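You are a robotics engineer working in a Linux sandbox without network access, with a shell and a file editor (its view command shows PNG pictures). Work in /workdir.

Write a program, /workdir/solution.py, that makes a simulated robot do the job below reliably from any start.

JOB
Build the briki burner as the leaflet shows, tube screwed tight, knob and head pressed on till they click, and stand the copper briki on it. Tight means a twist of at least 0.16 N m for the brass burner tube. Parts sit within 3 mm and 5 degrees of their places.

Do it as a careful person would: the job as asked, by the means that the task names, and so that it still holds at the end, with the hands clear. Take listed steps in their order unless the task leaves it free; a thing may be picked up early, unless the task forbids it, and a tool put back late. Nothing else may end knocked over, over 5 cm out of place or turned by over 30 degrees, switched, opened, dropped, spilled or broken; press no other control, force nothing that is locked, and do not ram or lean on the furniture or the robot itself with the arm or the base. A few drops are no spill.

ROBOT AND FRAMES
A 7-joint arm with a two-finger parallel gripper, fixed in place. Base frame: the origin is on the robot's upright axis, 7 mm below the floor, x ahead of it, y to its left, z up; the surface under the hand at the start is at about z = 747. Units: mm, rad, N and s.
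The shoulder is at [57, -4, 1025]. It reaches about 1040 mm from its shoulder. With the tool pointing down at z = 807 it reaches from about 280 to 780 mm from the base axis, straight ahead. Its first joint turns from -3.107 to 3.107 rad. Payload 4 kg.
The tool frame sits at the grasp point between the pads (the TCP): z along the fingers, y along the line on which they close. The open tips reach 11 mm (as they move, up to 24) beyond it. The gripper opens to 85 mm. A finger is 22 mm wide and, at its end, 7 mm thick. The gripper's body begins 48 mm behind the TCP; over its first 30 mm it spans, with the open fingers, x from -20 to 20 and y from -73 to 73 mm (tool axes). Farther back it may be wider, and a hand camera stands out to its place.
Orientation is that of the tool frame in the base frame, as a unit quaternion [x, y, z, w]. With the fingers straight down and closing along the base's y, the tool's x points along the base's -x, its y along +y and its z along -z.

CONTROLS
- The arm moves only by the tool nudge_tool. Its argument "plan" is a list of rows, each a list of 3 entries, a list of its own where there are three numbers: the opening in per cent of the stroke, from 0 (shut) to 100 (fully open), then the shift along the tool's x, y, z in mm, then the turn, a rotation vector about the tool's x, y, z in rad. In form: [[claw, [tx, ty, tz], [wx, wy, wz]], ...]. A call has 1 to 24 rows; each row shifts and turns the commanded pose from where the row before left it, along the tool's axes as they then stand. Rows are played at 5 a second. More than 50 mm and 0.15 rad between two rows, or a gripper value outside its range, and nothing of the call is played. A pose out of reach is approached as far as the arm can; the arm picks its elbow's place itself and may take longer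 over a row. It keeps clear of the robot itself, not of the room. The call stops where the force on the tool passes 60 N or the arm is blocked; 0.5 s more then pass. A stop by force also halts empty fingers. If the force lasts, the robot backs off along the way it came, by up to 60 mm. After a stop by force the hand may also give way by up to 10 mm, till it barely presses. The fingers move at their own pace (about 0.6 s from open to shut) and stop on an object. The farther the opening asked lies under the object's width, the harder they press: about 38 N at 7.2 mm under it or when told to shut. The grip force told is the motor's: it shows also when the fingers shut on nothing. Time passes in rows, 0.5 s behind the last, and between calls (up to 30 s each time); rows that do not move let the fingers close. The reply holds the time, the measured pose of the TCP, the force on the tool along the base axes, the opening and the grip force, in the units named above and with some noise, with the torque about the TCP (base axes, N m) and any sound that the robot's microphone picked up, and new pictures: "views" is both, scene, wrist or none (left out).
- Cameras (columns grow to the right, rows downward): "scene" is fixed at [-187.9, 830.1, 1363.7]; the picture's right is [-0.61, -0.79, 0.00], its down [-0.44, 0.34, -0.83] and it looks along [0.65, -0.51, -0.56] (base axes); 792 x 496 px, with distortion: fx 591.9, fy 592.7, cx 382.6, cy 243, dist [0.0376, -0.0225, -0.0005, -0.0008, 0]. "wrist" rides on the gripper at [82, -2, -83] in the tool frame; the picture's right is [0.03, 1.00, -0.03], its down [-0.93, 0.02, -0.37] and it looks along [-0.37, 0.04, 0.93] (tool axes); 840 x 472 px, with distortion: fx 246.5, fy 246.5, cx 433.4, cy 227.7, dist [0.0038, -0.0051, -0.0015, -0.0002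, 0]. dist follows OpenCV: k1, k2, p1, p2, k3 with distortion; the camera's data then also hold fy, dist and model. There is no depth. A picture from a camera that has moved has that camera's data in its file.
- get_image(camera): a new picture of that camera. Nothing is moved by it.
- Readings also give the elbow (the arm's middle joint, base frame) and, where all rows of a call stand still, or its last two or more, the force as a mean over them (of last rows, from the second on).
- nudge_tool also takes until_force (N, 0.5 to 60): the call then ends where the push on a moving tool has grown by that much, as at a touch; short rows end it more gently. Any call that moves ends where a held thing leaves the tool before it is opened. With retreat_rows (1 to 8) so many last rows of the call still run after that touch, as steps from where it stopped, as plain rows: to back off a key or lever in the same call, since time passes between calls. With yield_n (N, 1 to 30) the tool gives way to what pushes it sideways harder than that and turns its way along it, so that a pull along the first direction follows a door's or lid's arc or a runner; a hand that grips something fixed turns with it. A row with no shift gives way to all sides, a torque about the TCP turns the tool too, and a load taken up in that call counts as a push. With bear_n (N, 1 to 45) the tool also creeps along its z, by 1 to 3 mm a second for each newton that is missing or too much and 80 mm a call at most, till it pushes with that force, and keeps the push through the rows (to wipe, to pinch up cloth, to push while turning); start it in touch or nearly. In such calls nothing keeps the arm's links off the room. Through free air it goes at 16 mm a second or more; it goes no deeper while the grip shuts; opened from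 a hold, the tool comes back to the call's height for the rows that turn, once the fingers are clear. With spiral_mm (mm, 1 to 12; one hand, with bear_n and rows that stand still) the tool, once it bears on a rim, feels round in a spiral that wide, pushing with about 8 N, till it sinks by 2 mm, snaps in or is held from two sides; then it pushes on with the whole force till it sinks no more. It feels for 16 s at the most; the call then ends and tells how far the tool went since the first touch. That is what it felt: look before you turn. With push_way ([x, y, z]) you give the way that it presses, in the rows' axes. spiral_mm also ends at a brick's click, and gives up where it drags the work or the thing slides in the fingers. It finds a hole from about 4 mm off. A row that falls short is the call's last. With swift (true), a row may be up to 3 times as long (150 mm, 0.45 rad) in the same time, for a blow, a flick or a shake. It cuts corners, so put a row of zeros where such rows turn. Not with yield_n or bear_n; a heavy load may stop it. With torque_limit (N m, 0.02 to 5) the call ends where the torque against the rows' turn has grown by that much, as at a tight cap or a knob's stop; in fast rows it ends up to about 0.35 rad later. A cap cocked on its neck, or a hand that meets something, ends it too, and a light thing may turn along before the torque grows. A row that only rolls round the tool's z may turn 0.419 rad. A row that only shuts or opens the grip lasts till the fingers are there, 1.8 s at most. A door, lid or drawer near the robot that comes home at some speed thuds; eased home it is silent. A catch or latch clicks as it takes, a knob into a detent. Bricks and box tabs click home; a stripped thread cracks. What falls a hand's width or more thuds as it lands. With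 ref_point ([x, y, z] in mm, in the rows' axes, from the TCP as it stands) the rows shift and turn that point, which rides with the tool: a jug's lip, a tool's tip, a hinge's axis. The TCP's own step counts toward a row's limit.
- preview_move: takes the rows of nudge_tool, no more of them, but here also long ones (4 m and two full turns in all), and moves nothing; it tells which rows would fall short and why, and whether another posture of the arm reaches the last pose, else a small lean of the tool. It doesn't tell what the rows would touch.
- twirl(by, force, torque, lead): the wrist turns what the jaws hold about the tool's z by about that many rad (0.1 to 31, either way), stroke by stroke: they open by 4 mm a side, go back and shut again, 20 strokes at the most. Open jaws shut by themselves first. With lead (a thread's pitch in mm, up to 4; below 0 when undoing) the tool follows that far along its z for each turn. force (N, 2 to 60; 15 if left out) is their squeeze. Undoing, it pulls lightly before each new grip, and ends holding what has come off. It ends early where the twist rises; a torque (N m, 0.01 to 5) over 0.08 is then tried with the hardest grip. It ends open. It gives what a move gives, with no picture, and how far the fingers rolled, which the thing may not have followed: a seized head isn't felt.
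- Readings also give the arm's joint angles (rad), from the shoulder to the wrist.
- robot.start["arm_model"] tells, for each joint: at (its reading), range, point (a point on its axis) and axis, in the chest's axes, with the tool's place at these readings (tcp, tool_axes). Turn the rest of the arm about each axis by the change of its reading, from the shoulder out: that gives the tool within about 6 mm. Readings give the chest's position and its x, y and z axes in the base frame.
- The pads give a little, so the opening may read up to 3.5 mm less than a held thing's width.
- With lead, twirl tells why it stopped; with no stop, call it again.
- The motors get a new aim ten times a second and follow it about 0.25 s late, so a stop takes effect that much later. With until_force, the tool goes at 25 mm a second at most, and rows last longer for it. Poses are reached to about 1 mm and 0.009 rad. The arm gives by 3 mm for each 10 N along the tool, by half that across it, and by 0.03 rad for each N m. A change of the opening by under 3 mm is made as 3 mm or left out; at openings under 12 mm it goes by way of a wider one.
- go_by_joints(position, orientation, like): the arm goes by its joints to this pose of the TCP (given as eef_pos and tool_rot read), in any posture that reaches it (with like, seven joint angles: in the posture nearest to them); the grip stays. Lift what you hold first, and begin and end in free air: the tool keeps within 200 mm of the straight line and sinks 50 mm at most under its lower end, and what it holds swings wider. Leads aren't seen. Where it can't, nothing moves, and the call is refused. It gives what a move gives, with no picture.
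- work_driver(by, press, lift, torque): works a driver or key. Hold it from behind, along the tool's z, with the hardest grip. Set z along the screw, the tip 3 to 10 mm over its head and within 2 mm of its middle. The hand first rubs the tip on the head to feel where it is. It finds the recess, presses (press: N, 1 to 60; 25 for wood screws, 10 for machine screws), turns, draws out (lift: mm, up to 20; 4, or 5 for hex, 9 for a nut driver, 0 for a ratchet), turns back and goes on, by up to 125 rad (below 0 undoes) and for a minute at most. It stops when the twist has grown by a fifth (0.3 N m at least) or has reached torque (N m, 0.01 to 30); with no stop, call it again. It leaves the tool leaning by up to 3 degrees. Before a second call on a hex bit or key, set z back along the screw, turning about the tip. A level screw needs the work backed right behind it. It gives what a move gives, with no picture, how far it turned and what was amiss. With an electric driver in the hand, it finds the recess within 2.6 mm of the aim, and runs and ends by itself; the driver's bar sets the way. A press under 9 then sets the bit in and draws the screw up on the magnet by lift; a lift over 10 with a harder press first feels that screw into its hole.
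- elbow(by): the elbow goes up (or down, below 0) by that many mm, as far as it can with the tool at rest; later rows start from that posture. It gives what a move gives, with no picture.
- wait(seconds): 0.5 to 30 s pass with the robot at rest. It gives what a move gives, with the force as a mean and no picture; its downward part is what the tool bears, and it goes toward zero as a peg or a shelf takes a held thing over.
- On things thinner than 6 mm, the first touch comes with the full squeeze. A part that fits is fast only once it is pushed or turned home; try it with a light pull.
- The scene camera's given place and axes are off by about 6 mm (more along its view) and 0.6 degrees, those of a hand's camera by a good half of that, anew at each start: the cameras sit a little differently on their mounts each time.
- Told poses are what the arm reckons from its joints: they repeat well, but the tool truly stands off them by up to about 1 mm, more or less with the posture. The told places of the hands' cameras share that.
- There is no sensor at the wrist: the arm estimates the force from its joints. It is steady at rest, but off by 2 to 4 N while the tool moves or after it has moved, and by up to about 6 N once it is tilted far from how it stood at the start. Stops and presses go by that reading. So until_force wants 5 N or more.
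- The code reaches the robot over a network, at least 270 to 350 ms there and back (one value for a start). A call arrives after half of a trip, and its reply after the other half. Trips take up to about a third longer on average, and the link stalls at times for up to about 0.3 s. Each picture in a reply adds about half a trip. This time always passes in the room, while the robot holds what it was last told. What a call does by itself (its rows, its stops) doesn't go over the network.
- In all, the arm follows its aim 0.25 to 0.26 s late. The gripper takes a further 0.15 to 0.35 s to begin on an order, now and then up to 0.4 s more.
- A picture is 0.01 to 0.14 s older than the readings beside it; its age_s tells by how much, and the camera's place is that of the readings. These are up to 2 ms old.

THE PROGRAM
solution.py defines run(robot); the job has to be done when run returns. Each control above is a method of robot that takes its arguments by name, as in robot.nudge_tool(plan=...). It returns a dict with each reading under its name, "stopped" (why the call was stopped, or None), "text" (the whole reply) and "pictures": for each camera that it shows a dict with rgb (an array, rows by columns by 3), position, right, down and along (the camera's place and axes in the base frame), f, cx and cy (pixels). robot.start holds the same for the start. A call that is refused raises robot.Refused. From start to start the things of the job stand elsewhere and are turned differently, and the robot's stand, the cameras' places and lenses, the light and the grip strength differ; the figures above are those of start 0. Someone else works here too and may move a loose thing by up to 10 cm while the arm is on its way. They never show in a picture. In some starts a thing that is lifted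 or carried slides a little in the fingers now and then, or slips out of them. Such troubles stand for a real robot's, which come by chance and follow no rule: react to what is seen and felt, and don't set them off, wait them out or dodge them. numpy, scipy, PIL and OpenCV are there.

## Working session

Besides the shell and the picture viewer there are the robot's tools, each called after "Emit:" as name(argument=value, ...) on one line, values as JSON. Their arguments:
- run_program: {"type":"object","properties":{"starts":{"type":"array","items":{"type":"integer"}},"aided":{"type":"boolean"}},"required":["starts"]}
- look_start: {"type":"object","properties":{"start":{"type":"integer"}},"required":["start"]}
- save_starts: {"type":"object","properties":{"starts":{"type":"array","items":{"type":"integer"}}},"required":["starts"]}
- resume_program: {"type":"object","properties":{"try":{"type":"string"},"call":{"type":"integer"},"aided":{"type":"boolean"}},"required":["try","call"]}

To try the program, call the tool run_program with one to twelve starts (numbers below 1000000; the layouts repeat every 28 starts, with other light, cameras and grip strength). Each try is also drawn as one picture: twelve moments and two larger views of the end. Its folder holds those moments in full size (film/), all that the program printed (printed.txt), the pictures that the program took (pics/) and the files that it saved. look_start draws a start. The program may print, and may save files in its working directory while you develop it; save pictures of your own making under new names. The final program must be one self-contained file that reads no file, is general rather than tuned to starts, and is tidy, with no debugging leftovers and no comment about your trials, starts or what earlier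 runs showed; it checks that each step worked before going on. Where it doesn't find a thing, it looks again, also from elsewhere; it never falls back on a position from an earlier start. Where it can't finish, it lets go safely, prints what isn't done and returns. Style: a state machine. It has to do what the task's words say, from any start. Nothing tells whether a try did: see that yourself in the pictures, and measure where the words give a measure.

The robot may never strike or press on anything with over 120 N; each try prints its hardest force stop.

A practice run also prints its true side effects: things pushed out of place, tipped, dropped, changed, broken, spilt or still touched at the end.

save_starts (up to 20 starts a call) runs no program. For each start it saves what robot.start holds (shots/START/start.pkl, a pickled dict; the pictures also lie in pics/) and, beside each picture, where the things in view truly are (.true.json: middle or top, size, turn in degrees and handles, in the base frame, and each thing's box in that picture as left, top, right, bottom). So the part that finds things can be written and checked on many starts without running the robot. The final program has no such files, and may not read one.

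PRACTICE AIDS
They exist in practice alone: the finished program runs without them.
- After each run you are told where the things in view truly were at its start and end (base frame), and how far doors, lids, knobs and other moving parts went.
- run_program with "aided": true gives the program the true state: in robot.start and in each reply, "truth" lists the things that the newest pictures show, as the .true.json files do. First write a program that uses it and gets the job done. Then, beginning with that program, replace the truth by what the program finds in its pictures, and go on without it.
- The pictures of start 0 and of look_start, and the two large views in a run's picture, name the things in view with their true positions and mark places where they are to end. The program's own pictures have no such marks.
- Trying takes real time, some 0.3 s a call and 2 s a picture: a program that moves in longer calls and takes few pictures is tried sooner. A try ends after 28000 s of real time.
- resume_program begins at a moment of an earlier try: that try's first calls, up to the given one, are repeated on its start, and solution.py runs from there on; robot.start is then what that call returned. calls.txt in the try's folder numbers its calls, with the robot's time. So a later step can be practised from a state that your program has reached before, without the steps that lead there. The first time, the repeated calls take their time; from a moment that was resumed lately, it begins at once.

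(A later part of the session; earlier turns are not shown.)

```bash
cd /workdir && cat src/a_head.py src/b_arm.py
```

```text
"""Builds the briki burner and stands the briki on it.

A state machine takes the leaflet's steps in order: knob, tube, wind shield, head,
three pot supports, briki. Each part is found by its colour, measured by fitting its
outline to pictures from the hand camera, and seated by feel.

Lengths are in mm. The parts' dimensions are those that go with a tank 150 mm wide;
the scale of the set at hand is measured.
"""
import contextlib
import functools
import itertools
import operator
import re

import cv2
import numpy as np
from scipy import ndimage
from scipy.optimize import least_squares
from scipy.spatial import ConvexHull, cKDTree
from scipy.spatial.transform import Rotation

X, Y, Z = np.eye(3)
TAU = 2 * np.pi
by_rating = operator.itemgetter(0)


class Setback(Exception):
    """A step did not work out and has to be taken up again."""


class Refusal(Setback):
    """The robot would not make a move."""


# ---------------------------------------------------------------- geometry

def norm(v):
    return np.linalg.norm(v, axis=-1)


def unit(v):
    return v / np.maximum(norm(v), 1e-9)[..., None]


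def wrap(angle):
    return (angle + np.pi) % TAU - np.pi


def heading(angle):
    return np.array([np.cos(angle), np.sin(angle), 0.0])


def bearing(v):
    return np.arctan2(v[1], v[0])


def turn(vector):
    return Rotation.from_rotvec(vector).as_matrix()


def turn_of(matrix):
    return Rotation.from_matrix(matrix).as_rotvec()


def about_y(angle):
    c, s = np.cos(angle), np.sin(angle)
    return np.array([[c, 0, s], [0, 1, 0], [-s, 0, c]])


def about_z(angle):
    c, s = np.cos(angle), np.sin(angle)
    return np.array([[c, -s, 0], [s, c, 0], [0, 0, 1]])


def fingers_down(yaw):
    """The tool's axes with the fingers down and the camera standing out towards yaw."""
    return about_z(yaw) @ np.diag([1.0, -1.0, -1.0])


class Pose:
    """A place p and axes R (as columns)."""

    def __init__(self, p=(0, 0, 0), R=None):
        self.p = np.array(p, float)
        self.R = np.eye(3) if R is None else R

    def __call__(self, points):
        return np.asarray(points) @ self.R.T + self.p

    def __matmul__(self, other):
        return Pose(self(other.p), self.R @ other.R)

    def __add__(self, shift):
        return Pose(self.p + shift, self.R)

    def inverse(self):
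        return Pose(-self.p @ self.R, self.R.T)

    def turned(self, R, pivot):
        return Pose(pivot + R @ (self.p - pivot), R @ self.R)

    @property
    def axis(self):
        return self.R[:, 2]

    @property
    def yaw(self):
        return bearing(self.R[:, 0])

    @property
    def tilt(self):
        return np.arccos(np.clip(self.R[2, 2], -1, 1))


# ---------------------------------------------------------------- the arm

STROKE = 85.0
CAMERA_IN_TOOL = np.array([80.0, 0.0, -82.0])


def tip_reach(opening):
    """How far the finger tips stand beyond the TCP at this opening."""
    return np.sqrt(57.15 ** 2 - (opening / 2 - 5.4) ** 2) - 32.85


class Kinematics:
    """Shoulder, elbow and wrist of the arm, with the link lengths of its model."""

    SIDE_STEPS = (-11.8, 12.9)

    def __init__(self, start):
        model = start["arm_model"]
        point = np.array(model["point"])
        axis = np.array(model["axis"])
        self.shoulder = np.array(start["chest position"]) + [*point[0, :2], point[1, 2]]
        self.upper = abs((point[3] - point[1]) @ axis[2])
        self.fore = abs((point[5] - point[3]) @ axis[4])
        self.hand = norm(model["tcp"] - point[5])
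        self.low, self.high = np.array(model["range"]).T

    def chain(self, q):
        """The elbow, the wrist and the tool's pose at these joint angles."""
        R = about_z(q[0]) @ about_y(q[1])
        elbow = self.shoulder + R @ [0, self.SIDE_STEPS[0], self.upper]
        R = R @ about_z(-q[2]) @ about_y(q[3])
        wrist = elbow + R @ [0, self.SIDE_STEPS[1], self.fore]
        R = R @ about_z(-q[4]) @ about_y(q[5]) @ about_z(np.pi - q[6])
        return elbow, wrist, Pose(wrist + self.hand * R[:, 2], R)

    def postures(self, pose):
        """The joint angles for a pose with the elbow up, for both ways of bending the wrist."""
        w = pose.p - self.hand * pose.axis - self.shoulder
        bend = np.clip((w @ w - self.upper ** 2 - self.fore ** 2) / (2 * self.upper * self.fore), -1, 1)
        q1, q4 = bearing(w), np.arccos(bend)
        q2 = np.arccos(w[2] / norm(w)) - np.arctan2(self.fore * np.sin(q4), self.upper + self.fore * bend)
        m = (about_z(q1) @ about_y(q2 + q4)).T @ pose.R
        q5, q6, q7 = -np.arctan2(m[1, 2], m[0, 2]), np.arccos(np.clip(m[2, 2], -1, 1)), np.arctan2(m[2, 1], m[2, 0])
        return np.array([[q1, q2, 0, q4, q5, q6, q7], [q1, q2, 0, q4, wrap(q5 + np.pi), -q6, wrap(q7 + np.pi)]])

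    def leeway(self, q):
        """How far joint angles stay from their ends and from awkward postures; below 0 they won't do."""
        return min((q - self.low).min() - 0.1, (self.high - q).min() - 0.1,
                   q[3] - 0.22, 2.3 - abs(q[4]), abs(q[5]) - 0.2)

    def solve(self, pose):
        return max(self.postures(pose), key=self.leeway)

    def nearest(self, pose, joints):
        return min(self.postures(pose), key=lambda q: abs(q - joints).sum())

    def slack(self, pose):
        return self.leeway(self.solve(pose))

    def legs(self, first, last):
        """Postures on the way between two others, so close that the tool runs nearly straight between them."""
        for count in range(1, 6):
            way = np.linspace(first, last, 2 * count + 1)
            places = np.array([self.chain(q)[2].p for q in way])
            bulge = places[1::2] - (places[:-1:2] + places[2::2]) / 2
            if norm(bulge).max() < 130 and bulge[:, 2].min() > -35:
                break
        return way[2::2]

    def outward(self, point):
        return bearing(point - self.shoulder)

    def raised(self, pose, rise):
        """The pose so much higher; drawn in as far as the reach demands, and righted as far as the wrist does."""
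        pose = pose + rise * Z
        for _ in range(12):
            wrist = pose.p - self.hand * pose.axis - self.shoulder
            reach = np.sqrt(max((0.992 * (self.upper + self.fore)) ** 2 - wrist[2] ** 2, 0))
            drawn = pose + min(0, reach - norm(wrist[:2])) * heading(bearing(wrist))
            if self.postures(drawn)[0, 5] < self.high[5] - 0.06:
                break
            pose = pose.turned(turn(0.08 * np.cross(pose.axis, -Z)), pose.p)
        return drawn


class Arm:
    """Moves the tool and keeps the newest readings."""

    TWIST = 0.25

    def __init__(self, robot):
        self.robot = robot
        self.kinematics = Kinematics(robot.start)
        self.reply = robot.start
        self.opening = min(STROKE, self.width)
        self.aim = self.pose
        self.last_holding = self.pose.p
        self.clicked = False

    @property
    def pose(self):
        return Pose(self.reply["eef_pos"], Rotation.from_quat(self.reply["tool_rot"]).as_matrix())

    @property
    def joints(self):
        return np.array(self.reply["joint angles"])

    @property
    def width(self):
        return self.reply["grip_width"]

    @property
    def force(self):
        return np.array(self.reply.get("mean force", self.reply["force"]))

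    def call(self, control, **arguments):
        try:
            self.reply = getattr(self.robot, control)(**arguments)
        except self.robot.Refused as refusal:
            raise Refusal(f"{control} was refused: {refusal}") from None
        self.aim = self.pose
        if self.width > 3:
            self.last_holding = self.pose.p
        for sound in re.findall("snap|click|pop", str(self.reply.get("heard"))):
            self.clicked = sound != "pop"
        if "left the tool" in str(self.reply["stopped"]):
            raise Setback("it slipped out of the fingers")
        return self.reply

    def row(self, shift=(0, 0, 0), twist=(0, 0, 0)):
        return [100 * self.opening / STROKE, [float(v) for v in shift], [float(v) for v in twist]]

    def play(self, rows, **options):
        """Plays rows; tells whether they were stopped."""
        for first in range(0, len(rows), 24):
            if self.call("nudge_tool", plan=rows[first:first + 24], **options)["stopped"]:
                return True
        return False

    def arrive(self, goal):
        """If the tool is as near the goal as the arm's steps allow, the goal is what it aims at."""
        if norm(self.pose.p - goal.p) < 1.6 and norm(turn_of(goal.R.T @ self.pose.R)) < 0.015:
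            self.aim = goal

    def go(self, goal, step, **options):
        """Goes straight for the goal in rows no more than step long; tells whether it was stopped."""
        here = self.aim
        shift, twist = goal.p - here.p, turn_of(here.R.T @ goal.R)
        count = int(max(norm(shift) / step, norm(twist) / 0.12)) + 1
        return self.play([self.row(shift @ here.R @ turn(twist * i / count) / count, twist / count)
                          for i in range(count)], **options)

    def move(self, goal, step=25.0):
        """Goes straight to the goal through free air."""
        for _ in range(3):
            if norm(goal.p - self.aim.p) < 0.3 and norm(turn_of(goal.R.T @ self.aim.R)) < 0.005:
                return
            if self.go(goal, step) or norm(self.force) > 18:
                raise Setback("the hand met something on its way")
            self.arrive(goal)
        if norm(self.pose.p - goal.p) > 10:
            raise Setback("the hand did not get where it was sent")

    def feel(self, goal, force=7.0, step=3.0):
        """Goes slowly to the goal; tells whether it touched something on the way."""
        stopped = self.go(goal, step, until_force=force)
        self.arrive(goal)
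        return stopped

    def bear(self, force, **options):
        """Presses straight down with so many newtons."""
        self.play([self.row()] * 8, bear_n=force, push_way=(-Z @ self.pose.R).tolist(), **options)

    def push(self, force):
        """Pushes down till something clicks or the force is reached, then eases off.

        The arm gives outward under load, so each step also steers it back onto its line.
        """
        line = self.pose
        down = -Z - 0.15 * heading(self.kinematics.outward(line.p))

        def creep(way):
            here = self.pose
            shift = (line.p - here.p) * [1, 1, 0] + way * down
            self.play([self.row(shift @ here.R, turn_of(here.R.T @ line.R)), self.row()])

        for _ in range(4 + int(force / 2)):
            if self.clicked or self.force[2] > force:
                break
            creep(3)
        for _ in range(8):
            if self.force[2] < 5:
                break
            creep(-min(0.7 * self.force[2], 12))

    def twirl(self, angle):
        """Screws what is between the fingers; tells how far they rolled, and the twist that stopped them, if any."""
        self.opening = self.width + 10
        reply = self.call("twirl", by=float(angle), force=20, torque=self.TWIST, lead=float(1.5 * np.sign(angle)))
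        stopped = str(reply["stopped"])
        slip = re.search(r"about ([\d.]+) N m", stopped)
        return reply["fingers rolled"], float(slip[1]) if slip else self.TWIST * ("twist" in stopped)

    def wrench(self):
        """Turns on while pressing down, so that the table holds the work; tells the twist reached."""
        self.grip(0)
        self.bear(12)
        before = self.reply["wrist_torque"][2]
        stopped = self.play([self.row(twist=0.01 * Z)] * 16, bear_n=12, torque_limit=self.TWIST + 0.05)
        twist = self.TWIST if stopped else self.reply["wrist_torque"][2] - before
        self.bear(1)
        return twist

    def rise(self, height):
        self.move(self.kinematics.raised(self.aim, height), 12)

    def swing(self, goal, posture):
        """Goes to the goal by the joints. Where the arm finds no way in one go, it first goes a part of it."""
        for share in (1, 0.55, 1, 0.3, 1, 0.75, 1, 0.15, 1, 0.45, 1):
            q = self.joints + share * (posture - self.joints)
            stop = goal if share == 1 else self.kinematics.chain(q)[2]
            with contextlib.suppress(Refusal):
                self.call("go_by_joints", position=stop.p.tolist(), like=q.tolist(),
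                          orientation=Rotation.from_matrix(stop.R).as_quat().tolist())
                if self.reply["stopped"] or norm(self.pose.p - stop.p) > 10:
                    raise Setback("the arm was stopped on its way")
                if share == 1:
                    self.arrive(goal)
                    return
        raise Refusal("the arm finds no way there")

    def grip(self, opening):
        aim = self.aim
        self.opening = float(np.clip(opening, 0, STROKE))
        self.play([self.row()] * 2)
        self.arrive(aim)
```

```bash
cd /workdir && cat src/c_shapes.py src/d_fit.py
```

```text
# ---------------------------------------------------------------- shapes

def ring(radius, z, count=40):
    angle = np.arange(count) * TAU / count
    return np.c_[radius * np.cos(angle), radius * np.sin(angle), np.full(count, float(z))]


def lathed(*profile):
    """A convex solid of revolution from (radius, height) pairs."""
    return np.vstack([ring(radius, z) for radius, z in profile])


def oblong(length, width, z):
    return np.array([[-1, -1, 0], [1, -1, 0], [1, 1, 0], [-1, 1, 0]]) * [length / 2, width / 2, 0] + z * Z


def box(xs, ys, zs):
    return np.array(list(itertools.product(xs, ys, zs)), float)


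def plate(outline, thickness):
    return np.array([(x, side * thickness / 2, z) for x, z in outline for side in (-1, 1)])


def rod(start, end, radius):
    """A round bar between two (x, z) points."""
    slope = about_y(np.arctan2(end[0] - start[0], end[1] - start[1]))
    return np.vstack([ring(radius, 0, 16) @ slope.T + [x, 0, z] for x, z in (start, end)])


def spread_out(points, count):
    """So many of the points, as far from each other as may be."""
    chosen, gap = [], norm(points - points.mean(0))
    for _ in range(count):
        chosen.append(points[gap.argmax()])
        gap = np.minimum(gap, norm(points - chosen[-1]))
    return np.array(chosen)


def skin_of(solids, spacing):
    """Points about so far apart on the surface of solids."""
    points = []
    for solid in solids:
        for a, b, c in solid[ConvexHull(solid).simplices]:
            u, v = np.meshgrid(*(np.linspace(0, 1, int(2 * norm(end - a) / spacing) + 2) for end in (b, c)))
            points.append(a + np.outer(u[u + v <= 1], b - a) + np.outer(v[u + v <= 1], c - a))
    points = np.vstack([*solids, *points])
    return points[np.unique(np.rint(points / spacing), axis=0, return_index=True)[1]]


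class Shape:
    """What a thing looks like, in its own frame (z up from its foot).

    solids: convex pieces, whose joint outline is looked for where it is more than floor above their lowest point.
    paint: the name of its colour.
    marks: loops on faces that look up, or at height 0 on the underside;
        each with +1 if it is brighter outside, -1 if inside, else 0.
    """

    def __init__(self, solids, paint, marks=(), floor=-1.0):
        self.solids, self.paint, self.marks, self.floor = solids, paint, marks, floor

    def scaled(self, scale):
        return Shape([scale * solid for solid in self.solids], self.paint,
                     [(scale * loop, sign) for loop, sign in self.marks], scale * self.floor)

    def above(self, floor):
        return Shape(self.solids, self.paint, self.marks, floor)

    def at(self, pose):
        return [pose(solid) for solid in self.solids]

    def corners(self):
        return np.vstack(self.solids)

    def faces(self):
        return [np.unique(ConvexHull(solid).equations.round(4), axis=0) for solid in self.solids]

    def distance(self, points):
        """About how far points lie outside; below 0 they are inside."""
        return np.min([(points @ face[:, :3].T + face[:, 3]).max(-1) for face in self.faces], 0)

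    def skin(self):
        return skin_of(self.solids, 3)

    def probes(self):
        """Points spread just under the surface."""
        low, high = self.corners.min(0), self.corners.max(0)
        points = np.random.default_rng(0).uniform(low, high, (6000, 3))
        depth, floor = -self.distance(points), min(low[2] + self.floor, high[2])
        return spread_out(points[(depth > 1.5) & (depth < 5) & (points[:, 2] > floor - 5)], 48)


# The tank's x axis points at its valve stem, a support's away from its arm, the briki's along its handle.
TANK_RADIUS, TANK_TOP = 75.0, 46.5
STEM, STEM_TOP = np.array([50.5, 0.0, 50.3]), 63.2
BOSS_TOP, STUD_TOP = 62.7, 74.7
SOCKET_FLOOR, SOCKET_TOP = 47.0, 72.2
SOCKETS = [Pose(57.9 * heading(angle), about_z(angle)) for angle in np.radians([60, 180, -60])]
TUBE_SHOULDER, TUBE_LENGTH = 45.5, 60.0
SUPPORT_LENGTH, SUPPORT_THICKNESS = 96.0, 6.3
BLOCK_TOP, SLOT_FLOOR, SLOT_PITCH, SLOT_LEAN = 27.7, 7.6, 42.2, -0.05
BRIKI_RIM, BRIKI_HEIGHT = 31.3, 78.0

SLEEVES = [socket(box((-10, 10), (-6.8, 6.8), (TANK_TOP, SOCKET_TOP))) for socket in SOCKETS]
DRUM = lathed((TANK_RADIUS, 6), (TANK_RADIUS, 42), (74.2, 45), (71.5, TANK_TOP))
SHAPES = {
    "tank": Shape([DRUM, *SLEEVES, lathed((13, TANK_TOP), (13, BOSS_TOP), (5, STUD_TOP))], "blue"),
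    "drum": Shape([DRUM], "blue", floor=14),
    "sockets": Shape(SLEEVES, "steel", [(socket(oblong(13.5, 7.15, SOCKET_TOP)), 1) for socket in SOCKETS]
                     + [(socket(oblong(19.9, 13.6, SOCKET_TOP)), -1) for socket in SOCKETS], floor=np.inf),
    "knob": Shape([lathed((13.5, 0), (13.5, 16), (12.8, 18.6), (11.5, 20))], "black", [(ring(3.4, 0), 1)]),
    "tube": Shape([lathed((14.8, 0), (14.8, 16)), lathed((10.6, 16), (10.6, TUBE_SHOULDER)),
                   lathed((6.3, TUBE_SHOULDER), (6.3, 58.5), (5.2, TUBE_LENGTH))], "brass"),
    "shield": Shape([lathed((40.3, 0), (40.3, 16.8))], "steel",
                    [(ring(40.3, 16.8), 0), (ring(7.35, 2.8), 0), (ring(40.3, 0), 0), (ring(7.35, 0), 0)], floor=16),
    "head": Shape([lathed((17, 0), (17, 14)), lathed((17.9, 14), (17.9, 17), (12, 19), (1, 20))], "brass",
                  [(ring(17.8, 17.1), 0), (ring(17, 0), 0), (ring(6.7, 0), 1)], floor=15),
    "support": Shape([plate([(-6.35, 0), (6.35, 0), (6.35, 92), (2.3, 96), (-6.35, 96)], SUPPORT_THICKNESS),
                      plate([(-6.35, 84.5), (-6.35, 96), (-35.85, 96), (-35.85, 89.7)], SUPPORT_THICKNESS)], "black"),
    "block": Shape([box((-36.85, 36.85), (-63.3, 63.3), (0, BLOCK_TOP))], "wood",
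                   [(oblong(73.7, 126.6, BLOCK_TOP), 0)], floor=24),
    "briki": Shape([lathed((35, 0), (38.5, 5), (39, 14), (36.5, 32), (28.5, 60)),
                    lathed((28.5, 60), (BRIKI_RIM, BRIKI_HEIGHT - 1), (BRIKI_RIM, BRIKI_HEIGHT)),
                    rod((29, 61), (46, 73), 2.7), rod((46, 73), (71, 84), 2.7), rod((71, 84), (125, 104), 6)],
                   "copper", [(ring(BRIKI_RIM - 0.6, BRIKI_HEIGHT), 0)]),
}


def resting(kind, *leans):
    """The poses of a thing on the table, for leans given as its tilt and its turn about its own axis, in degrees."""
    turns = [about_y(tilt) @ about_z(spin) for tilt, spin in np.radians(leans)]
    return [Pose(-(SHAPES[kind].corners @ R[2]).min() * Z, R) for R in turns]


# The ways in which things can rest on the table, the usual one first.
RESTS = {
    "block": resting("block", (0, 0)),
    "knob": resting("knob", (0, 0), (90, 0), (180, 0)),
    "tube": resting("tube", (98.3, 0), (0, 0)),
    "shield": resting("shield", (0, 0), (90, 0), (180, 0)),
    "head": resting("head", (0, 0), (87, 0), (180, 0)),
    "support": resting("support", (90, 90), (90, -90), (71.8, 180), (90, 0)),
    "briki": resting("briki", (0, 0), (97, 80), (97, -80)),
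}


def finger_solids(opening):
    """The fingers, their links and the palm in the tool frame."""
    tip, half = tip_reach(opening), opening / 2
    knuckle = box((-20, 20), (half + 3, half + 25), [tip - 44])
    finger = [box((-11, 11), (half, half + 7.5), (tip - 38, tip)),
              np.vstack([box((-8, 8), (half + 5, half + 11), [tip - 3]),
                         box((-11, 11), (half + 1, half + 16), [tip - 44])]),
              np.vstack([knuckle, box((-14, 14), (half + 20, half + 36), [tip - 62]),
                         box((-20, 20), (8, 66), [-85])])]
    return finger + [solid * [1, -1, 1] for solid in finger] + [box((-21, 21), (-30, 30), (-85, -47))]


@functools.cache
def hand_balls(opening):
    """The hand as balls (x, y, z, radius) in the tool frame: fingers, links, body, cameras and wrist."""
    solids = finger_solids(opening)
    fingers, links = skin_of(solids[0:2] + solids[3:5], 5), skin_of([solids[2], *solids[5:]], 12)
    return np.vstack([np.c_[fingers, np.zeros(len(fingers))], np.c_[links, np.full(len(links), 2)],
                      [(0, 0, -z, 46) for z in range(125, 320, 30)], [(-35, 0, -120, 32), (55, 0, -115, 26)],
                      [(85, y, -95, 30) for y in (-10, 10)], [(70, y, -160, 27) for y in (-30, 0, 30)]])


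# ---------------------------------------------------------------- pictures

def log_colours(rgb):
    """Red over green, blue over green and brightness, as logarithms."""
    level = np.log(np.maximum(rgb, 0) + 8.0)
    return np.stack([level[..., 0] - level[..., 1], level[..., 2] - level[..., 1], level.mean(-1)], -1)


def ramp(value, none, full):
    return np.clip((value - none) / (full - none), 0, 1)


# Each paint: how well log colours, taken against the table's, match it; and the way they change into it.
PAINTS = {
    "table": (lambda r, b, v: ramp(abs(r), 0.085, 0.045) * ramp(abs(b), 0.17, 0.09), (0, 0, 0)),
    "slate": (lambda r, b, v: ramp(b - r, 0.1, 0.18) * ramp(b - r, 0.75, 0.6), (0, 0, 0)),
    "blue": (lambda r, b, v: ramp(b - r, 0.3, 0.6), (-0.5, 1, 0)),
    "brass": (lambda r, b, v: ramp(r - b + 0.3 * np.maximum(v, 0), 0.3, 0.65), (1, -0.4, 0.1)),
    "black": (lambda r, b, v: ramp(r, 0.04, 0.1) * ramp(b, -0.5, -0.25) * ramp(v, 0.25, -0.1), (0.5, 0.3, -1)),
    "steel": (lambda r, b, v: ramp(r, 0.02, 0.07) * ramp(b, -0.1, 0) * ramp(v, -0.1, 0.15), (0.7, 0.5, 0.6)),
    "wood": (lambda r, b, v: ramp(r - b, 0.15, 0.3) * ramp(b, -0.6, -0.4) * ramp(v, -0.6, -0.3), (1, -0.3, 0.5)),
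    "copper": (lambda r, b, v: ramp(r, 0.07, 0.14) * ramp(v - r, 0.35, 0.05), (1, -0.2, -0.1)),
}
# Highlights outshine the outlines of these, so only their redness is gone by.
GLEAMING = ("brass", "copper")


def mean_of(arrays):
    return np.concatenate([[0.0], *arrays]).mean()


def hull(points):
    """Indices of the convex hull of 2D points; the inside lies to the left of its edges."""
    return cv2.convexHull(points.astype(np.float32), returnPoints=False)[:, 0]


def depth_within(polygon, points):
    """How far points lie inside a convex polygon; below 0 they are outside."""
    edge = np.roll(polygon, -1, 0) - polygon
    inward = unit(np.c_[-edge[:, 1], edge[:, 0]])
    return (points @ inward.T - (polygon * inward).sum(1)).min(-1)


class View:
    """A picture and its camera. mount is the shared correction of the hand camera's given place."""

    FIELD = 1.45

    def __init__(self, picture, mount=None, tool=None, opening=None):
        self.image = cv2.GaussianBlur(picture["rgb"].astype(np.float32), (0, 0), 0.7)
        self.size = np.array(self.image.shape[1::-1])
        self.focal = np.array([picture["f"], picture.get("fy", picture["f"])])
        self.middle = np.array([picture["cx"], picture["cy"]])
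        self.distortion = np.array(picture.get("dist", np.zeros(5)), float)
        self.given = Pose(picture["position"], np.column_stack([picture[k] for k in ("right", "down", "along")]))
        self.mount = np.zeros(6) if mount is None else mount
        self.tool = tool
        self.beside_fingers = self.uncovered([tool(solid) for solid in finger_solids(opening)] if tool else [], 3)

    @property
    def camera(self):
        return self.given @ Pose(self.mount[:3], turn(self.mount[3:]))

    def flat(self, points):
        """Where points fall on the plane one unit before the lens."""
        local = self.camera.inverse()(points)
        return local[..., :2] / np.maximum(local[..., 2:], 1.0)

    def pixels_of(self, flat):
        k1, k2, p1, p2, _ = self.distortion
        x, y = flat[..., 0], flat[..., 1]
        r = np.minimum(x * x + y * y, self.FIELD ** 2)
        gain = 1 + k1 * r + k2 * r * r
        return self.middle + self.focal * np.stack([x * gain + 2 * p1 * x * y + p2 * (r + 2 * x * x),
                                                    y * gain + 2 * p2 * x * y + p1 * (r + 2 * y * y)], -1)

    def project(self, points):
        return self.pixels_of(self.flat(points))

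    def uncovered(self, solids, margin):
        """A mask of the pixels that these solids leave free."""
        mask = np.ones(self.image.shape[:2], np.uint8)
        for solid in solids:
            flat = self.flat(solid)
            outline = [self.pixels_of(flat[hull(flat)]).astype(np.int32)]
            cv2.fillPoly(mask, outline, 0)
            cv2.polylines(mask, outline, True, 0, 2 * margin)
        return mask

    def shows(self, points, screens=()):
        """Which points are in the picture and not covered by the fingers or by the screens."""
        flat = self.flat(points)
        pixels = self.pixels_of(flat)
        inside = (norm(flat) < self.FIELD) & ((pixels > 4) & (pixels < self.size - 5)).all(-1)
        index = np.where(inside[..., None], pixels, 0).astype(int)
        mask = self.beside_fingers & self.uncovered(screens, 3) if len(screens) else self.beside_fingers
        return inside & (mask[index[..., 1], index[..., 0]] > 0)

    def sample(self, pixels, image=None):
        pixels = pixels.astype(np.float32)
        return cv2.remap(self.image if image is None else image, pixels[..., 0], pixels[..., 1],
                         cv2.INTER_LINEAR, borderMode=cv2.BORDER_REPLICATE)

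    def table_colour(self):
        colours = log_colours(self.image[::4, ::4]).reshape(-1, 3)
        green = colours[(colours[:, 0] < 0.03) & (colours[:, 0] + colours[:, 1] < -0.15) & (colours[:, 2] > 3.7)]
        if not len(green):
            return np.median(colours, 0)
        return np.median(green[green[:, 1] < np.percentile(green[:, 1], 12) + 0.1], 0)

    def colours(self, pixels):
        """The log colours at rows of pixels, taken against the table's."""
        return log_colours(self.sample(pixels)) - self.table_colour

    def painted(self, pixels, paint):
        return PAINTS[paint][0](*np.moveaxis(self.colours(pixels), -1, 0))

    def paint_on(self, points, paint, screens):
        """How well each of the points that are shown matches a paint."""
        return self.painted(self.project(points)[None], paint)[0][self.shows(points, screens)]

    def table_round(self, points):
        """How well the picture matches the table just outside the outline of points."""
        points = points[hull(self.flat(points))]
        pixels = self.project(points)
        return self.painted((pixels + 5 * unit(pixels - pixels.mean(0)))[None], "table")[0][self.shows(points)]


class Edges:
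    """Points on the edges of a shape that one view shows, and where the picture has those edges."""

    STEP = 0.25

    def __init__(self, view, shape, pose, screens):
        self.view, self.paint = view, shape.paint
        flats = [view.flat(solid) for solid in shape.at(pose)]
        corners = [hull(flat) for flat in flats]
        loops = [(solid[index], 0, True) for solid, index in zip(shape.solids, corners)]
        if (view.camera.p - pose.p) @ pose.axis > 0:
            loops += [(loop[::-1], sign, False) for loop, sign in shape.marks if loop[0, 2] > 0]
        else:
            loops += [(loop, sign, False) for loop, sign in shape.marks if loop[0, 2] == 0]
        floor = pose(shape.corners)[:, 2].min() + shape.floor
        found = [np.zeros((0, 7))]
        for number, (loop, sign, outline) in enumerate(loops):
            points, normals = self.along(loop, pose)
            keep = np.ones(len(points), bool)
            if outline:
                keep = pose(points)[:, 2] > floor
                beyond = view.flat(pose(points)) + normals * 1.5 / view.focal[0]
                for other, (flat, index) in enumerate(zip(flats, corners)):
                    if other != number:
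                        keep &= depth_within(flat[index], beyond) < 0
            found.append(np.c_[points, normals, np.tile([sign, outline], (len(points), 1))][keep])
        found = np.vstack(found)
        self.expected = len(found)
        found = found[view.shows(pose(found[:, :3]), screens)]
        self.points, self.normals, self.signs, self.outline = found[:, :3], found[:, 3:5], found[:, 5:6], found[:, 6:]
        self.pixels = view.project(pose(self.points))

    def along(self, loop, pose):
        """Points about 3 pixels apart along a loop, with their outward normals in the picture."""
        closed = np.vstack([loop, loop[:1]])
        legs = np.diff(self.view.flat(pose(closed)), axis=0) * self.view.focal
        run = np.r_[0, np.cumsum(norm(legs))]
        count = int(np.clip(run[-1] / 3, 8, 160))
        at = (np.arange(count) + 0.5) * run[-1] / count
        leg = np.searchsorted(run, at) - 1
        share = (at - run[leg]) / (run[leg + 1] - run[leg])
        return closed[leg] + share[:, None] * (closed[leg + 1] - closed[leg]), unit(legs[leg][:, ::-1] * [1, -1])

    def strengths(self, reach, by_tone):
        """Offsets along the normals, and how strong an edge of the right kind lies at each."""
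        offsets = np.arange(-reach - 0.75, reach + 0.8, self.STEP)
        lines = self.pixels[:, None] + self.normals[:, None] * offsets[:, None]
        aside = self.normals[:, None, ::-1] * [1, -1]
        rgb = sum(self.view.sample(lines + k * aside) for k in (-1, 0, 1)) / 3
        change = (rgb[:, 6:] - rgb[:, :-6]) / (rgb.mean((1, 2), keepdims=True) + 20)
        of_mark = np.where(self.signs == 0, norm(change), 1.7 * self.signs * change[..., 0])
        tone = log_colours(rgb) @ PAINTS[self.paint][1]
        inward = tone[:, :-6] - tone[:, 6:]
        if by_tone:
            of_outline = 2 * inward
        elif self.paint in GLEAMING:
            of_outline = 4 * (change[..., 1] - change[..., 0])
        else:
            of_outline = norm(change) * (inward > 0)
        return offsets[3:-3], np.where(self.outline, of_outline, of_mark)

    def match(self, slide, reach):
        """Slides the whole pattern to where it fits best, then takes the best edge within reach of each point."""
        offsets, strength = self.strengths(slide + reach, by_tone=slide > 0)
        centre = np.zeros(len(self.points))
        if slide:
            shifts = np.mgrid[-slide:slide + 1, -slide:slide + 1].reshape(2, -1).T
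            shifts = shifts[norm(shifts) <= slide]
            index = np.rint((self.normals @ shifts.T - offsets[0]) / self.STEP).astype(int)
            score = np.take_along_axis(np.tanh(strength / 0.4), index, 1).mean(0)
            centre = self.normals @ shifts[np.argmax(score * (1 - 0.15 * norm(shifts) / slide))]
        strength = np.where(abs(offsets - centre[:, None]) <= reach, strength, 0)
        peak = strength.max(1, keepdims=True)
        near_peak = abs(offsets - offsets[strength.argmax(1)][:, None]) <= 1
        weight = np.maximum(strength - 0.75 * peak, 1e-9) * near_peak
        self.offsets = (weight * offsets).sum(1) / weight.sum(1)
        self.seen = peak[:, 0] > 0.06

    def misses(self, pose):
        """How many pixels each seen edge lies from where the pose puts it."""
        moved = self.view.project(pose(self.points)) - self.pixels
        return ((moved * self.normals).sum(1) - self.offsets)[self.seen]


class Fit:
    """Fits a shape to views. place turns parameters into a pose; spread tells how far each may stray from 0.

    quality is the share of the visible edge points that the pictures bear out,
    count is their number, and shown their share of all edge points.
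    inside tells how well the thing has its paint, outside how much bare table is seen round it.
    """

    def __init__(self, views, shape, place, spread, slide=10, screens=()):
        spread = np.array(spread, float)
        values = np.zeros(len(spread))
        for slide, reach in ((slide, 4), (slide // 2, 3), (0, 2), (0, 1.5)):
            edges = self.edges(views, shape, place(values * spread), screens, slide, reach)
            if edges:
                values = self.solve(edges, place, values, spread, reach / 3)
        self.values = values * spread
        self.pose = place(self.values)
        edges = self.edges(views, shape, self.pose, screens, 0, 3.5)
        self.count = sum(len(e.points) for e in edges)
        self.shown = self.count / max(1, sum(e.expected for e in edges))
        self.quality = sum((e.seen & (abs(e.offsets) < 1.1)).sum() for e in edges) / max(self.count, 12)
        self.inside = mean_of(e.view.paint_on(self.pose(shape.probes), shape.paint, screens) for e in edges)
        self.outside = mean_of(e.view.table_round(self.pose(shape.corners)) for e in edges)

    @staticmethod
    def edges(views, shape, pose, screens, slide, reach):
        edges = [Edges(view, shape, pose, screens) for view in views]
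        edges = [e for e in edges if len(e.points) >= 6]
        for e in edges:
            e.match(slide, reach)
        return edges

    @staticmethod
    def solve(edges, place, values, spread, softness):
        def residuals(values):
            pose = place(values * spread)
            miss = np.concatenate([e.misses(pose) for e in edges]) / softness
            return np.r_[np.sign(miss) * np.sqrt(np.log1p(miss ** 2)), values]

        return least_squares(residuals, values, method="lm", max_nfev=15 * (len(values) + 1)).x
```

```bash
cd /workdir && cat src/e_find.py src/f_bench.py
```

```text
# ---------------------------------------------------------------- finding things

def level(pose):
    """Parameters for a fit: a shift, then a turn about the upright."""
    return lambda values: Pose(pose.p + values[:3], about_z(values[3]) @ pose.R)


def paint_share(views, points, paint):
    """How well the views that show them match a paint at rows of points."""
    total = weight = 0
    for view in views:
        shown = view.shows(points)
        total = total + shown * view.painted(view.project(points), paint)
        weight = weight + shown
    return total / (weight + 0.1)


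def grid(centre, reach, step):
    offsets = np.arange(-reach, reach + step / 2, step)
    return centre + offsets[:, None, None] * X + offsets[None, :, None] * Y


def blobs(views, paint, centre, reach, radius, count):
    """The places round centre, at its height, where a patch of a paint stands out best."""
    step = float(np.clip(radius / 4, 3, 8))
    points = grid(centre, reach + 2 * radius, step)
    share = paint_share(views, points, paint)
    table = paint_share(views, points, "table")
    inner, outer = 0.5 * radius / step, 1.2 * radius / step
    score = ((ndimage.gaussian_filter(share, inner) - 0.8 * ndimage.gaussian_filter(share, outer))
             * ramp(ndimage.gaussian_filter(table, outer), 0.05, 0.4))
    peaks = ((score == ndimage.maximum_filter(score, 2 * int(radius / step) + 1)) & (score > 0.08)
             & (norm(points - centre) < reach))
    return points[peaks][np.argsort(-score[peaks])[:count]]


def nearest_views(views, point, count=3):
    showing = [view for view in views if view.shows(point + ring(15, 0, 6)).all()]
    return sorted(showing, key=lambda view: norm(view.camera.p - point))[:count]


def best_overlap(views, shape, rest, spot, radius, yaws):
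    """The pose near a spot in which a resting shape is best covered by its paint."""
    probes = rest(shape.probes)
    middle = probes.mean(0) * [1, 1, 0]
    places = grid(spot, 0.6 * radius, 0.15 * radius).reshape(-1, 3)
    turned = np.array([(probes - middle) @ about_z(yaw).T for yaw in yaws])
    points = (places[:, None, None] + turned).reshape(-1, len(probes), 3)
    score = paint_share(views, points, shape.paint).mean(1).reshape(len(places), len(yaws))
    place, yaw = np.unravel_index(np.argmax(score - 0.02 * norm(places - spot)[:, None] / radius), score.shape)
    return Pose(places[place], about_z(yaws[yaw])) @ (rest + -middle)


def search(views, shape, rest, centre, reach, is_round, rise=0.0):
    """Fits of a shape resting on the table within reach of centre, which lies on the table."""
    probes = rest(shape.probes)
    radius = np.sqrt(ConvexHull(probes[:, :2]).volume / np.pi) + 1
    height = np.percentile(probes[:, 2], 60) * Z
    fits = []
    for spot in blobs(views, shape.paint, centre + height, reach, radius, 8 if reach > 250 else 4):
        near = nearest_views(views, spot)
        if not near:
            continue
        halves = [[0.0]] if is_round else np.arange(0, TAU, TAU / 36).reshape(2, -1)
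        for yaws in halves:
            guess = best_overlap(near, shape, rest, spot - height, radius, yaws)
            fits.append(Fit(near, shape, level(guess), (10, 10, rise, 0 if is_round else 0.3), 6))
    return fits


def face_tank(views, pose, scale):
    """Turns a tank's pose so that its sockets and its stem are where the views have them."""
    yaws = np.arange(0, TAU, TAU / 240)
    rims = np.vstack([socket(oblong(16.7, 10.4, SOCKET_TOP)) for socket in SOCKETS])
    holes = np.vstack([socket(oblong(6, 1, SOCKET_TOP)) for socket in SOCKETS])
    score = 0
    for points, weights in ((rims, (1, -1, 1)), (holes, (0, 0, -1)), (STEM + ring(4, 1, 6), (1, -1, 0))):
        turned = np.array([Pose(pose.p, about_z(yaw))(scale * points) for yaw in yaws])
        for view in views:
            values = view.colours(view.project(turned)) @ weights
            score = score + ((values - np.median(values)) * view.shows(turned)).mean(1)
    return Pose(pose.p, about_z(yaws[np.argmax(score)]))


def face_briki(views, pose, scale):
    """Turns a briki's pose so that its handle is where the views have a warm-coloured streak, if they have one."""
    yaws = np.arange(0, TAU, TAU / 360)
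    score = np.zeros(len(yaws))
    for start, end, aside, weights in (((36, 0, 66), (46, 0, 73), 6, (1, -1, 0.5)),
                                       ((46, 0, 73), (68, 0, 83), 6, (2, -2, 1)),
                                       ((76, 0, 86), (120, 0, 102), 11, (2, 0, 0))):
        lines = [scale * (np.linspace(start, end, 8) + side * aside * Y) for side in (0, -1, 1)]
        turned = [np.array([Pose(pose.p, about_z(yaw))(line) for yaw in yaws]) for line in lines]
        for view in views:
            middle, left, right = (view.colours(view.project(points)) @ weights for points in turned)
            score += (np.maximum(middle - np.maximum(left, right), 0) * view.shows(turned[0])).mean(1)
    return Pose(pose.p, about_z(yaws[np.argmax(score)])) if score.max() > 0.8 else pose


def calibrate(views, guess, scale, rise):
    """Finds the tank's pose and scale, and corrects the hand camera's mount, from views all round the tank.

    rise tells how far off the guess may be in height.
    """
    drum, sockets = SHAPES["drum"].scaled(scale), SHAPES["sockets"].scaled(scale)
    edges, poses = [], []
    for view in views:
        fit = max((Fit([view], drum, level(guess + up * Z), (20, 20, 20, 0), slide=14) for up in (-20, 0, 20)),
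                  key=lambda fit: fit.quality * fit.inside)
        fit = Fit([view], sockets, level(face_tank([view], fit.pose, scale)), (10, 10, 10, 0.1), slide=4)
        if fit.quality > 0.6 and fit.shown > 0.5:
            edges += Fit.edges([view], sockets, fit.pose, (), 0, 1.5)
            poses.append(fit.pose)
    if len(edges) < 3:
        raise Setback("the tank's sockets were not made out")
    mount, start = views[0].mount, Pose(guess.p, poses[0].R)

    def place(values):
        mount[:] = values[5:]
        return Pose(start.p + values[:3], about_z(values[3]) @ start.R * (1 + values[4]))

    spread = np.array([30, 30, rise, 0.3, 0.1, 4, 4, 4, 0.006, 0.006, 0.006])
    values = np.zeros(len(spread))
    for softness in (10, 2, 0.5):
        values = Fit.solve(edges, place, values, spread, softness)
    edges = Fit.edges([e.view for e in edges], sockets, place(values * spread), (), 0, 2.5)
    values = Fit.solve(edges, place, values, spread, 0.5) * spread
    pose = place(values)
    agreement = [(abs(e.misses(pose)) < 1).sum() / len(e.points) for e in edges]
    dbg('calib', len(edges), np.array(agreement), mount[:3], mount[3:] * 1000, pose.p, scale * (1 + values[4]))
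    if min(agreement) < 0.5:
        mount[:] = 0
        raise Setback("the views of the tank do not agree")
    return Pose(pose.p, about_z(pose.yaw)), scale * (1 + values[4])


def filled(mask):
    """The convex hull of a mask."""
    whole = np.zeros(mask.shape, np.uint8)
    if mask.any():
        cv2.fillConvexPoly(whole, cv2.convexHull(cv2.findNonZero(mask.astype(np.uint8))), 1)
    return whole > 0


def largest(mask):
    labels, _ = ndimage.label(mask)
    return mask & (labels == np.argmax(np.bincount(labels.ravel(), mask.ravel())))


class Clutter:
    """Heights of everything on the work table and its neighbour that is no part of the job."""

    CELL, TALL = 5.0, 300.0
    GLASS_RADIUS, GLASS_HEIGHT = 38.5, 92.0

    def __init__(self, views, centre, known):
        self.cells = grid(centre, 750, self.CELL)
        pixels = [view.project(self.cells) for view in views]
        shown = [view.shows(self.cells) for view in views]
        green, slate = ([ndimage.binary_opening(seen & (view.painted(at, paint) > 0.5))
                        for view, at, seen in zip(views, pixels, shown)] for paint in ("table", "slate"))
        self.table = filled(largest(np.any(green, 0)))
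        neighbour = filled(largest(np.any(slate, 0) & ~self.table))
        bare = [g & self.table | b & neighbour for g, b in zip(green, slate)]
        open_to_view = np.any([view.shows(self.cells, known) for view in views], 0)
        taken = open_to_view & ~np.any(bare, 0)
        self.elbow_room = self.CELL * ndimage.distance_transform_edt(self.table & ~ndimage.binary_opening(taken))
        limit = self.easel_heights(taken)
        taken = ndimage.binary_opening(taken & (self.table | neighbour), np.ones((4, 4)))
        self.heights = taken * np.minimum(self.carved(views, bare), limit)
        for glass in self.glasses(views, centre, known):
            under = norm((self.cells - glass)[..., :2]) < self.GLASS_RADIUS + 4
            if (open_to_view & (self.table | neighbour))[under].mean() > 0.7:
                self.heights[under] = np.maximum(self.heights[under], self.GLASS_HEIGHT + 4)
        lowest = ndimage.minimum_filter(self.heights, 3)
        walls = [self.cells[(lowest <= z) & (self.heights > z)] + z * Z for z in np.arange(0, self.TALL, 10)]
        self.tree = cKDTree(np.vstack([*walls, (self.cells + self.heights[..., None] * Z)[self.heights > 0]]))

    def easel_heights(self, taken):
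        """A bound on the heights: what is as wide as a leaflet's easel slopes up away from the robot."""
        wide = ndimage.distance_transform_edt(ndimage.distance_transform_edt(taken) < 16) < 24
        index = np.indices(taken.shape)
        outward = np.moveaxis(unit(self.cells[..., :2]), -1, 0)
        behind = np.cumprod([ndimage.map_coordinates(taken, index - k * outward, order=0) for k in range(32)], 0)
        return np.where(wide, 40 + 1.7 * self.CELL * behind.sum(0), self.TALL)

    def carved(self, views, bare):
        """For each cell, the least height at which some view sees bare table behind it."""
        heights = np.full(self.table.shape, self.TALL)
        for view, mask in zip(views, bare):
            eye = view.camera.p - self.cells[0, 0]
            for z in np.arange(20, min(self.TALL, 0.8 * eye[2]), 10):
                gain = eye[2] / (eye[2] - z)
                behind = ndimage.affine_transform(mask, np.eye(2) * gain, eye[:2] / self.CELL * (1 - gain), order=0)
                heights[behind] = np.minimum(heights[behind], z + 10)
        return heights

    def glasses(self, views, centre, known):
        """Drinking glasses hide no table; they are found by edges that run round at the height of their rims."""
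        points = grid(centre + self.GLASS_HEIGHT * Z, 600, 2.0)
        offsets = grid(np.zeros(3), 44, 2.0)
        rim = 1.0 * (abs(norm(offsets) - self.GLASS_RADIUS) < 3)
        across = rim * np.exp(2j * np.arctan2(offsets[..., 1], offsets[..., 0]))
        total = weight = 0
        for view in views:
            red = np.log(view.sample(view.project(points))[..., 0] + 8)
            slope = np.gradient(red, axis=0) + 1j * np.gradient(red, axis=1)
            shown = view.shows(points, known) * np.exp(-(norm(points - view.camera.p) / 450) ** 2)
            total = total + shown * slope ** 2 / (abs(slope) ** 2 + 0.012 ** 2)
            weight = weight + shown
        score = ((cv2.filter2D(total.real, -1, across.real) + cv2.filter2D(total.imag, -1, across.imag))
                 / (cv2.filter2D(weight, -1, rim) + 0.2 * rim.sum()))
        return points[(score == ndimage.maximum_filter(score, 31)) & (score > 0.38)]

    def bare_radius(self, point):
        """How far the table is bare round a point."""
        index = np.rint((point - self.cells[0, 0])[:2] / self.CELL).astype(int)
        return self.elbow_room[tuple(np.clip(index, 0, len(self.table) - 1))]


# ---------------------------------------------------------------- what is known of the bench

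SUPPORTS = ["support 1", "support 2", "support 3"]
ROUND = ("knob", "tube", "shield", "head")


def kind_of(name):
    return name.split()[0]


def is_round(kind, pose):
    """Whether a thing in this pose looks the same from all sides."""
    return kind in ROUND and abs(pose.axis[2]) > 0.99


def belief(fit):
    return fit.quality * fit.inside * fit.outside


class Bench:
    """The table's height, the scale of the set, and the place of each thing that is not in the hand.

    A place is the name of the thing's carrier, or None for the table, and its pose on that.
    """

    def __init__(self):
        self.centre = np.array([550.0, 330.0, 742.0])
        self.mount = np.zeros(6)
        self.places = {}
        self.clutter = None
        self.rescale(0.95)

    @property
    def table(self):
        return self.centre[2]

    def rescale(self, scale):
        self.scale = scale
        self.shapes = {kind: shape.scaled(scale) for kind, shape in SHAPES.items()}

    def sized(self, pose):
        return Pose(self.scale * pose.p, pose.R)

    def shape(self, name):
        return self.shapes[kind_of(name)]

    def below(self, point):
        return np.array([point[0], point[1], self.table])

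    def pose_at(self, carrier, pose):
        return self.pose(carrier) @ pose if carrier else pose

    def pose(self, name):
        return self.pose_at(*self.places[name])

    def carrier(self, name):
        return self.places[name][0]

    def put(self, name, pose, carrier=None):
        self.places[name] = carrier, self.pose(carrier).inverse() @ pose if carrier else pose

    def riders(self, carrier):
        return [name for name in self.places if self.carrier(name) == carrier]

    def is_vacant(self, carrier, pose, name):
        """Whether no other thing than the named one is at a place."""
        return all(norm(self.places[other][1].p - pose.p) > 12 for other in self.riders(carrier) if other != name)

    def solids(self, names):
        return [solid for name in names for solid in self.shape(name).at(self.pose(name))]

    def middle(self, name):
        return self.pose(name)(self.shape(name).probes.mean(0))

    def top(self, *names):
        return np.vstack(self.solids(names))[:, 2].max()

    def slots(self, lean):
        """The poses in which a support can stand in the block: for each slot, both ways round."""
        return [[self.sized(Pose([0, k * SLOT_PITCH, SLOT_FLOOR], about_z(yaw) @ about_y(lean)))
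                 for yaw in (0, np.pi)] for k in (-1, 0, 1)]

    # ------------------------------------------------------------ measuring a thing where it was last seen

    def faced(self, name, views, pose):
        """The pose, with the handle put right if it is that of the briki standing up."""
        if name == "briki" and pose.tilt < 0.1:
            return face_briki(nearest_views(views, pose.p + 70 * Z), pose, self.scale)
        return pose

    def sight(self, name, view, screens=()):
        """Measures a thing where it was last seen; tells whether it is there."""
        pose, screens = self.faced(name, [view], self.pose(name)), [*screens, *self.solids(self.riders(name))]
        if name == "tank":
            return self.sight_tank([view], screens, 0.01) > 0
        if self.carrier(name) == "block":
            return self.sight("block", view) and self.slotted([view], self.pose(name)) > 0.3
        turns = not is_round(kind_of(name), pose)
        fit = Fit([view], self.shape(name), level(pose), (4, 4, 0, 0.05 * turns), 8, screens)
        dbg('sight', name, fit.values, 'q %.2f in %.2f shown %.2f' % (fit.quality, fit.inside, fit.shown), err=(self, name, fit.pose))
        if fit.quality * fit.inside < (0.5 if name == "block" else 0.2):
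            return False
        self.put(name, fit.pose, self.carrier(name))
        return True

    def sight_tank(self, views, screens, play):
        """Measures the tank by its sockets, with so much play in its turn; tells how many points bear it out.

        Where the sockets are hidden, the tank's outline tells whether it has stayed.
        """
        place = level(self.pose("tank"))
        fit = Fit(views, self.shapes["sockets"], place, (3, 3, 0, play), 5, screens)
        dbg('tank', fit.values, 'q %.2f n %d shown %.2f' % (fit.quality, fit.count, fit.shown), err=(self, "tank", fit.pose))
        if fit.count < 20:
            fit = Fit(views, self.shapes["drum"], place, (5, 5, 0, 0), 5, screens)
            dbg('drum', fit.values, 'q %.2f n %d in %.2f' % (fit.quality, fit.count, fit.inside))
            return int(fit.quality * fit.inside > 0.25 and norm(fit.values) < 3)
        if fit.quality < 0.7:
            return 0
        self.put("tank", fit.pose)
        return fit.quality * fit.count

    def sight_seated(self, name, view):
        """The pose of a part on or just above its seat, or None if the view doesn't show it there."""
        kind, shape = kind_of(name), self.shape(name)
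        if kind == "support":
            shape = shape.above(self.scale * (SOCKET_TOP - SOCKET_FLOOR + 5))
        spread = (4, 4, 0, 0.02) if kind == "briki" else (0.5, 0.5, 6, 0)
        fit = Fit([view], shape, level(self.faced(name, [view], self.pose(name))), spread, 6)
        dbg('seated', name, fit.values, 'q %.2f in %.2f shown %.2f' % (fit.quality, fit.inside, fit.shown), err=(self, name, fit.pose))
        return fit.pose if fit.quality * fit.inside > 0.25 and fit.shown > 0.3 else None

    def slotted(self, views, pose):
        """How well views bear out a support that stands in the block at this pose."""
        shape = self.shapes["support"].above(self.scale * (BLOCK_TOP - SLOT_FLOOR + 6))
        fit = Fit(views, shape, level(pose), (1, 1, 1, 0.03), 3)
        return fit.quality * fit.inside

    # ------------------------------------------------------------ searching

    def spot(self, name, views, centre, reach, screens=(), may_be_upset=True):
        """Searches views for a thing resting within reach of centre; tells how sure it is of it, from 0 to 1."""
        if name == "tank":
            return float(self.spot_tank(views, centre, reach, screens))
        kind, options = kind_of(name), []
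        for number, rest in enumerate(RESTS[kind]):
            weight = 0.85 if number and kind in ("knob", "shield", "head") else 1
            for fit in search(views, self.shape(name), self.sized(rest), self.below(centre), reach, is_round(kind, rest)):
                is_nut = kind == "head" and not number and self.is_pierced(views, fit.pose)
                if belief(fit) > 0.25 and fit.shown > 0.6 and self.is_vacant(None, fit.pose, name) and not is_nut:
                    options.append((weight * belief(fit), fit.pose))
            if options and not may_be_upset:
                break
        dbg('spot', name, [(p.p.round().tolist(), round(np.degrees(p.tilt)), round(float(b), 2)) for b, p in sorted(options, key=by_rating)[::-1][:3]], err=options and (self, name, max(options, key=by_rating)[1]))
        sureness, pose = max(options, key=by_rating, default=(0, None))
        if options:
            self.put(name, self.faced(name, views, pose))
        return sureness

    def spot_drum(self, views, centre, reach, rise):
        """Where the tank stands, but not how it is turned; rise tells how far off the table's height may be."""
        fits = search(views, self.shapes["drum"], Pose(), self.below(centre), reach, True, rise)
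        best = max(fits, key=belief, default=None)
        dbg('spot drum', best and (best.pose.p, belief(best)))
        return Pose(self.below(best.pose.p)) if best and belief(best) > 0.1 else None

    def spot_tank(self, views, centre, reach, screens):
        found = self.spot_drum(views, centre, reach, 0)
        if not found:
            return False
        views, options = nearest_views(views, found.p + 70 * Z), []
        for pose in (Pose(found.p, self.pose("tank").R), face_tank(views, found, self.scale)):
            self.put("tank", pose)
            support = self.sight_tank(views, [*screens, *self.solids(self.riders("tank"))], 0.1)
            options.append((support * (0.8 if options else 1), self.pose("tank")))
        support, pose = max(options, key=by_rating)
        self.put("tank", pose)
        return support > 0

    def spot_supports(self, names, views):
        """Gives the names to the supports that stand in the block."""
        views = nearest_views(views, self.middle("block") + 50 * Z)
        found = [max(((self.slotted(views, self.pose_at("block", pose)), pose) for pose in ways), key=by_rating)
                 for ways in self.slots(SLOT_LEAN)]
        dbg('slots', np.array([score for score, _ in found]))
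        for name in self.riders("block"):
            del self.places[name]
        places = [("block", pose) for score, pose in sorted(found, key=by_rating, reverse=True) if score > 0.4]
        self.places.update(zip([name for name in names if name not in self.places], places))

    def is_pierced(self, views, pose):
        """Whether a round brass thing is dark in the middle, as a nut is."""
        top = pose.p + 18 * self.scale * Z
        dips = [np.median(view.colours(view.project(top + ring(8, 0, 12))[None])[..., 2])
                - view.colours(view.project(grid(top, 3, 1)))[..., 2].min() for view in nearest_views(views, top)]
        return bool(dips) and np.mean(dips) > 0.5


class Room:
    """Tells how near the robot comes to the things on the bench."""

    AMPLE = 30.0

    def __init__(self, bench, kinematics, without=()):
        self.table, self.kinematics = bench.table, kinematics
        skins = [bench.pose(name)(bench.shape(name).skin) for name in bench.places if name not in without]
        self.trees = [(cKDTree(np.vstack(skins)), 0.0)] if skins else []
        if bench.clutter:
            self.trees.append((bench.clutter.tree, 6.0))

    def gap(self, points, radii=0.0):
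        bound = np.max(radii) + self.AMPLE + 6
        return min([self.AMPLE] + [(tree.query(points, distance_upper_bound=bound)[0] - radii).min() - doubt
                                   for tree, doubt in self.trees])

    def clearance(self, pose, opening):
        """The least gap round the hand and forearm; below 0 if they touch the table."""
        q = self.kinematics.postures(pose)[0]
        balls = hand_balls(round(opening))
        points = np.vstack([pose(balls[:, :3]), np.linspace(*self.kinematics.chain(q)[:2], 8)])
        radii = np.r_[balls[:, 3], np.full(8, 55)]
        if (points[:, 2] - radii).min() < self.table + 0.5:
            return -1.0
        return min(self.gap(points[pick], radii[pick]) for pick in (radii < 10, radii >= 10))

    def hardship(self, poses, opening):
        """A cost for taking the hand through poses; infinite if it can't be done."""
        slack = min(self.kinematics.slack(pose) for pose in poses)
        clearance = self.AMPLE
        for pose in poses:
            if slack < 0 or clearance < 2:
                break
            clearance = min(clearance, self.clearance(pose, opening))
        if slack < 0 or clearance < 2:
            return np.inf
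        roll = abs(self.kinematics.solve(poses[0])[6])
        return 2 * max(0, 0.35 - slack) + 5 / clearance - 5 / self.AMPLE + 0.05 * roll
```

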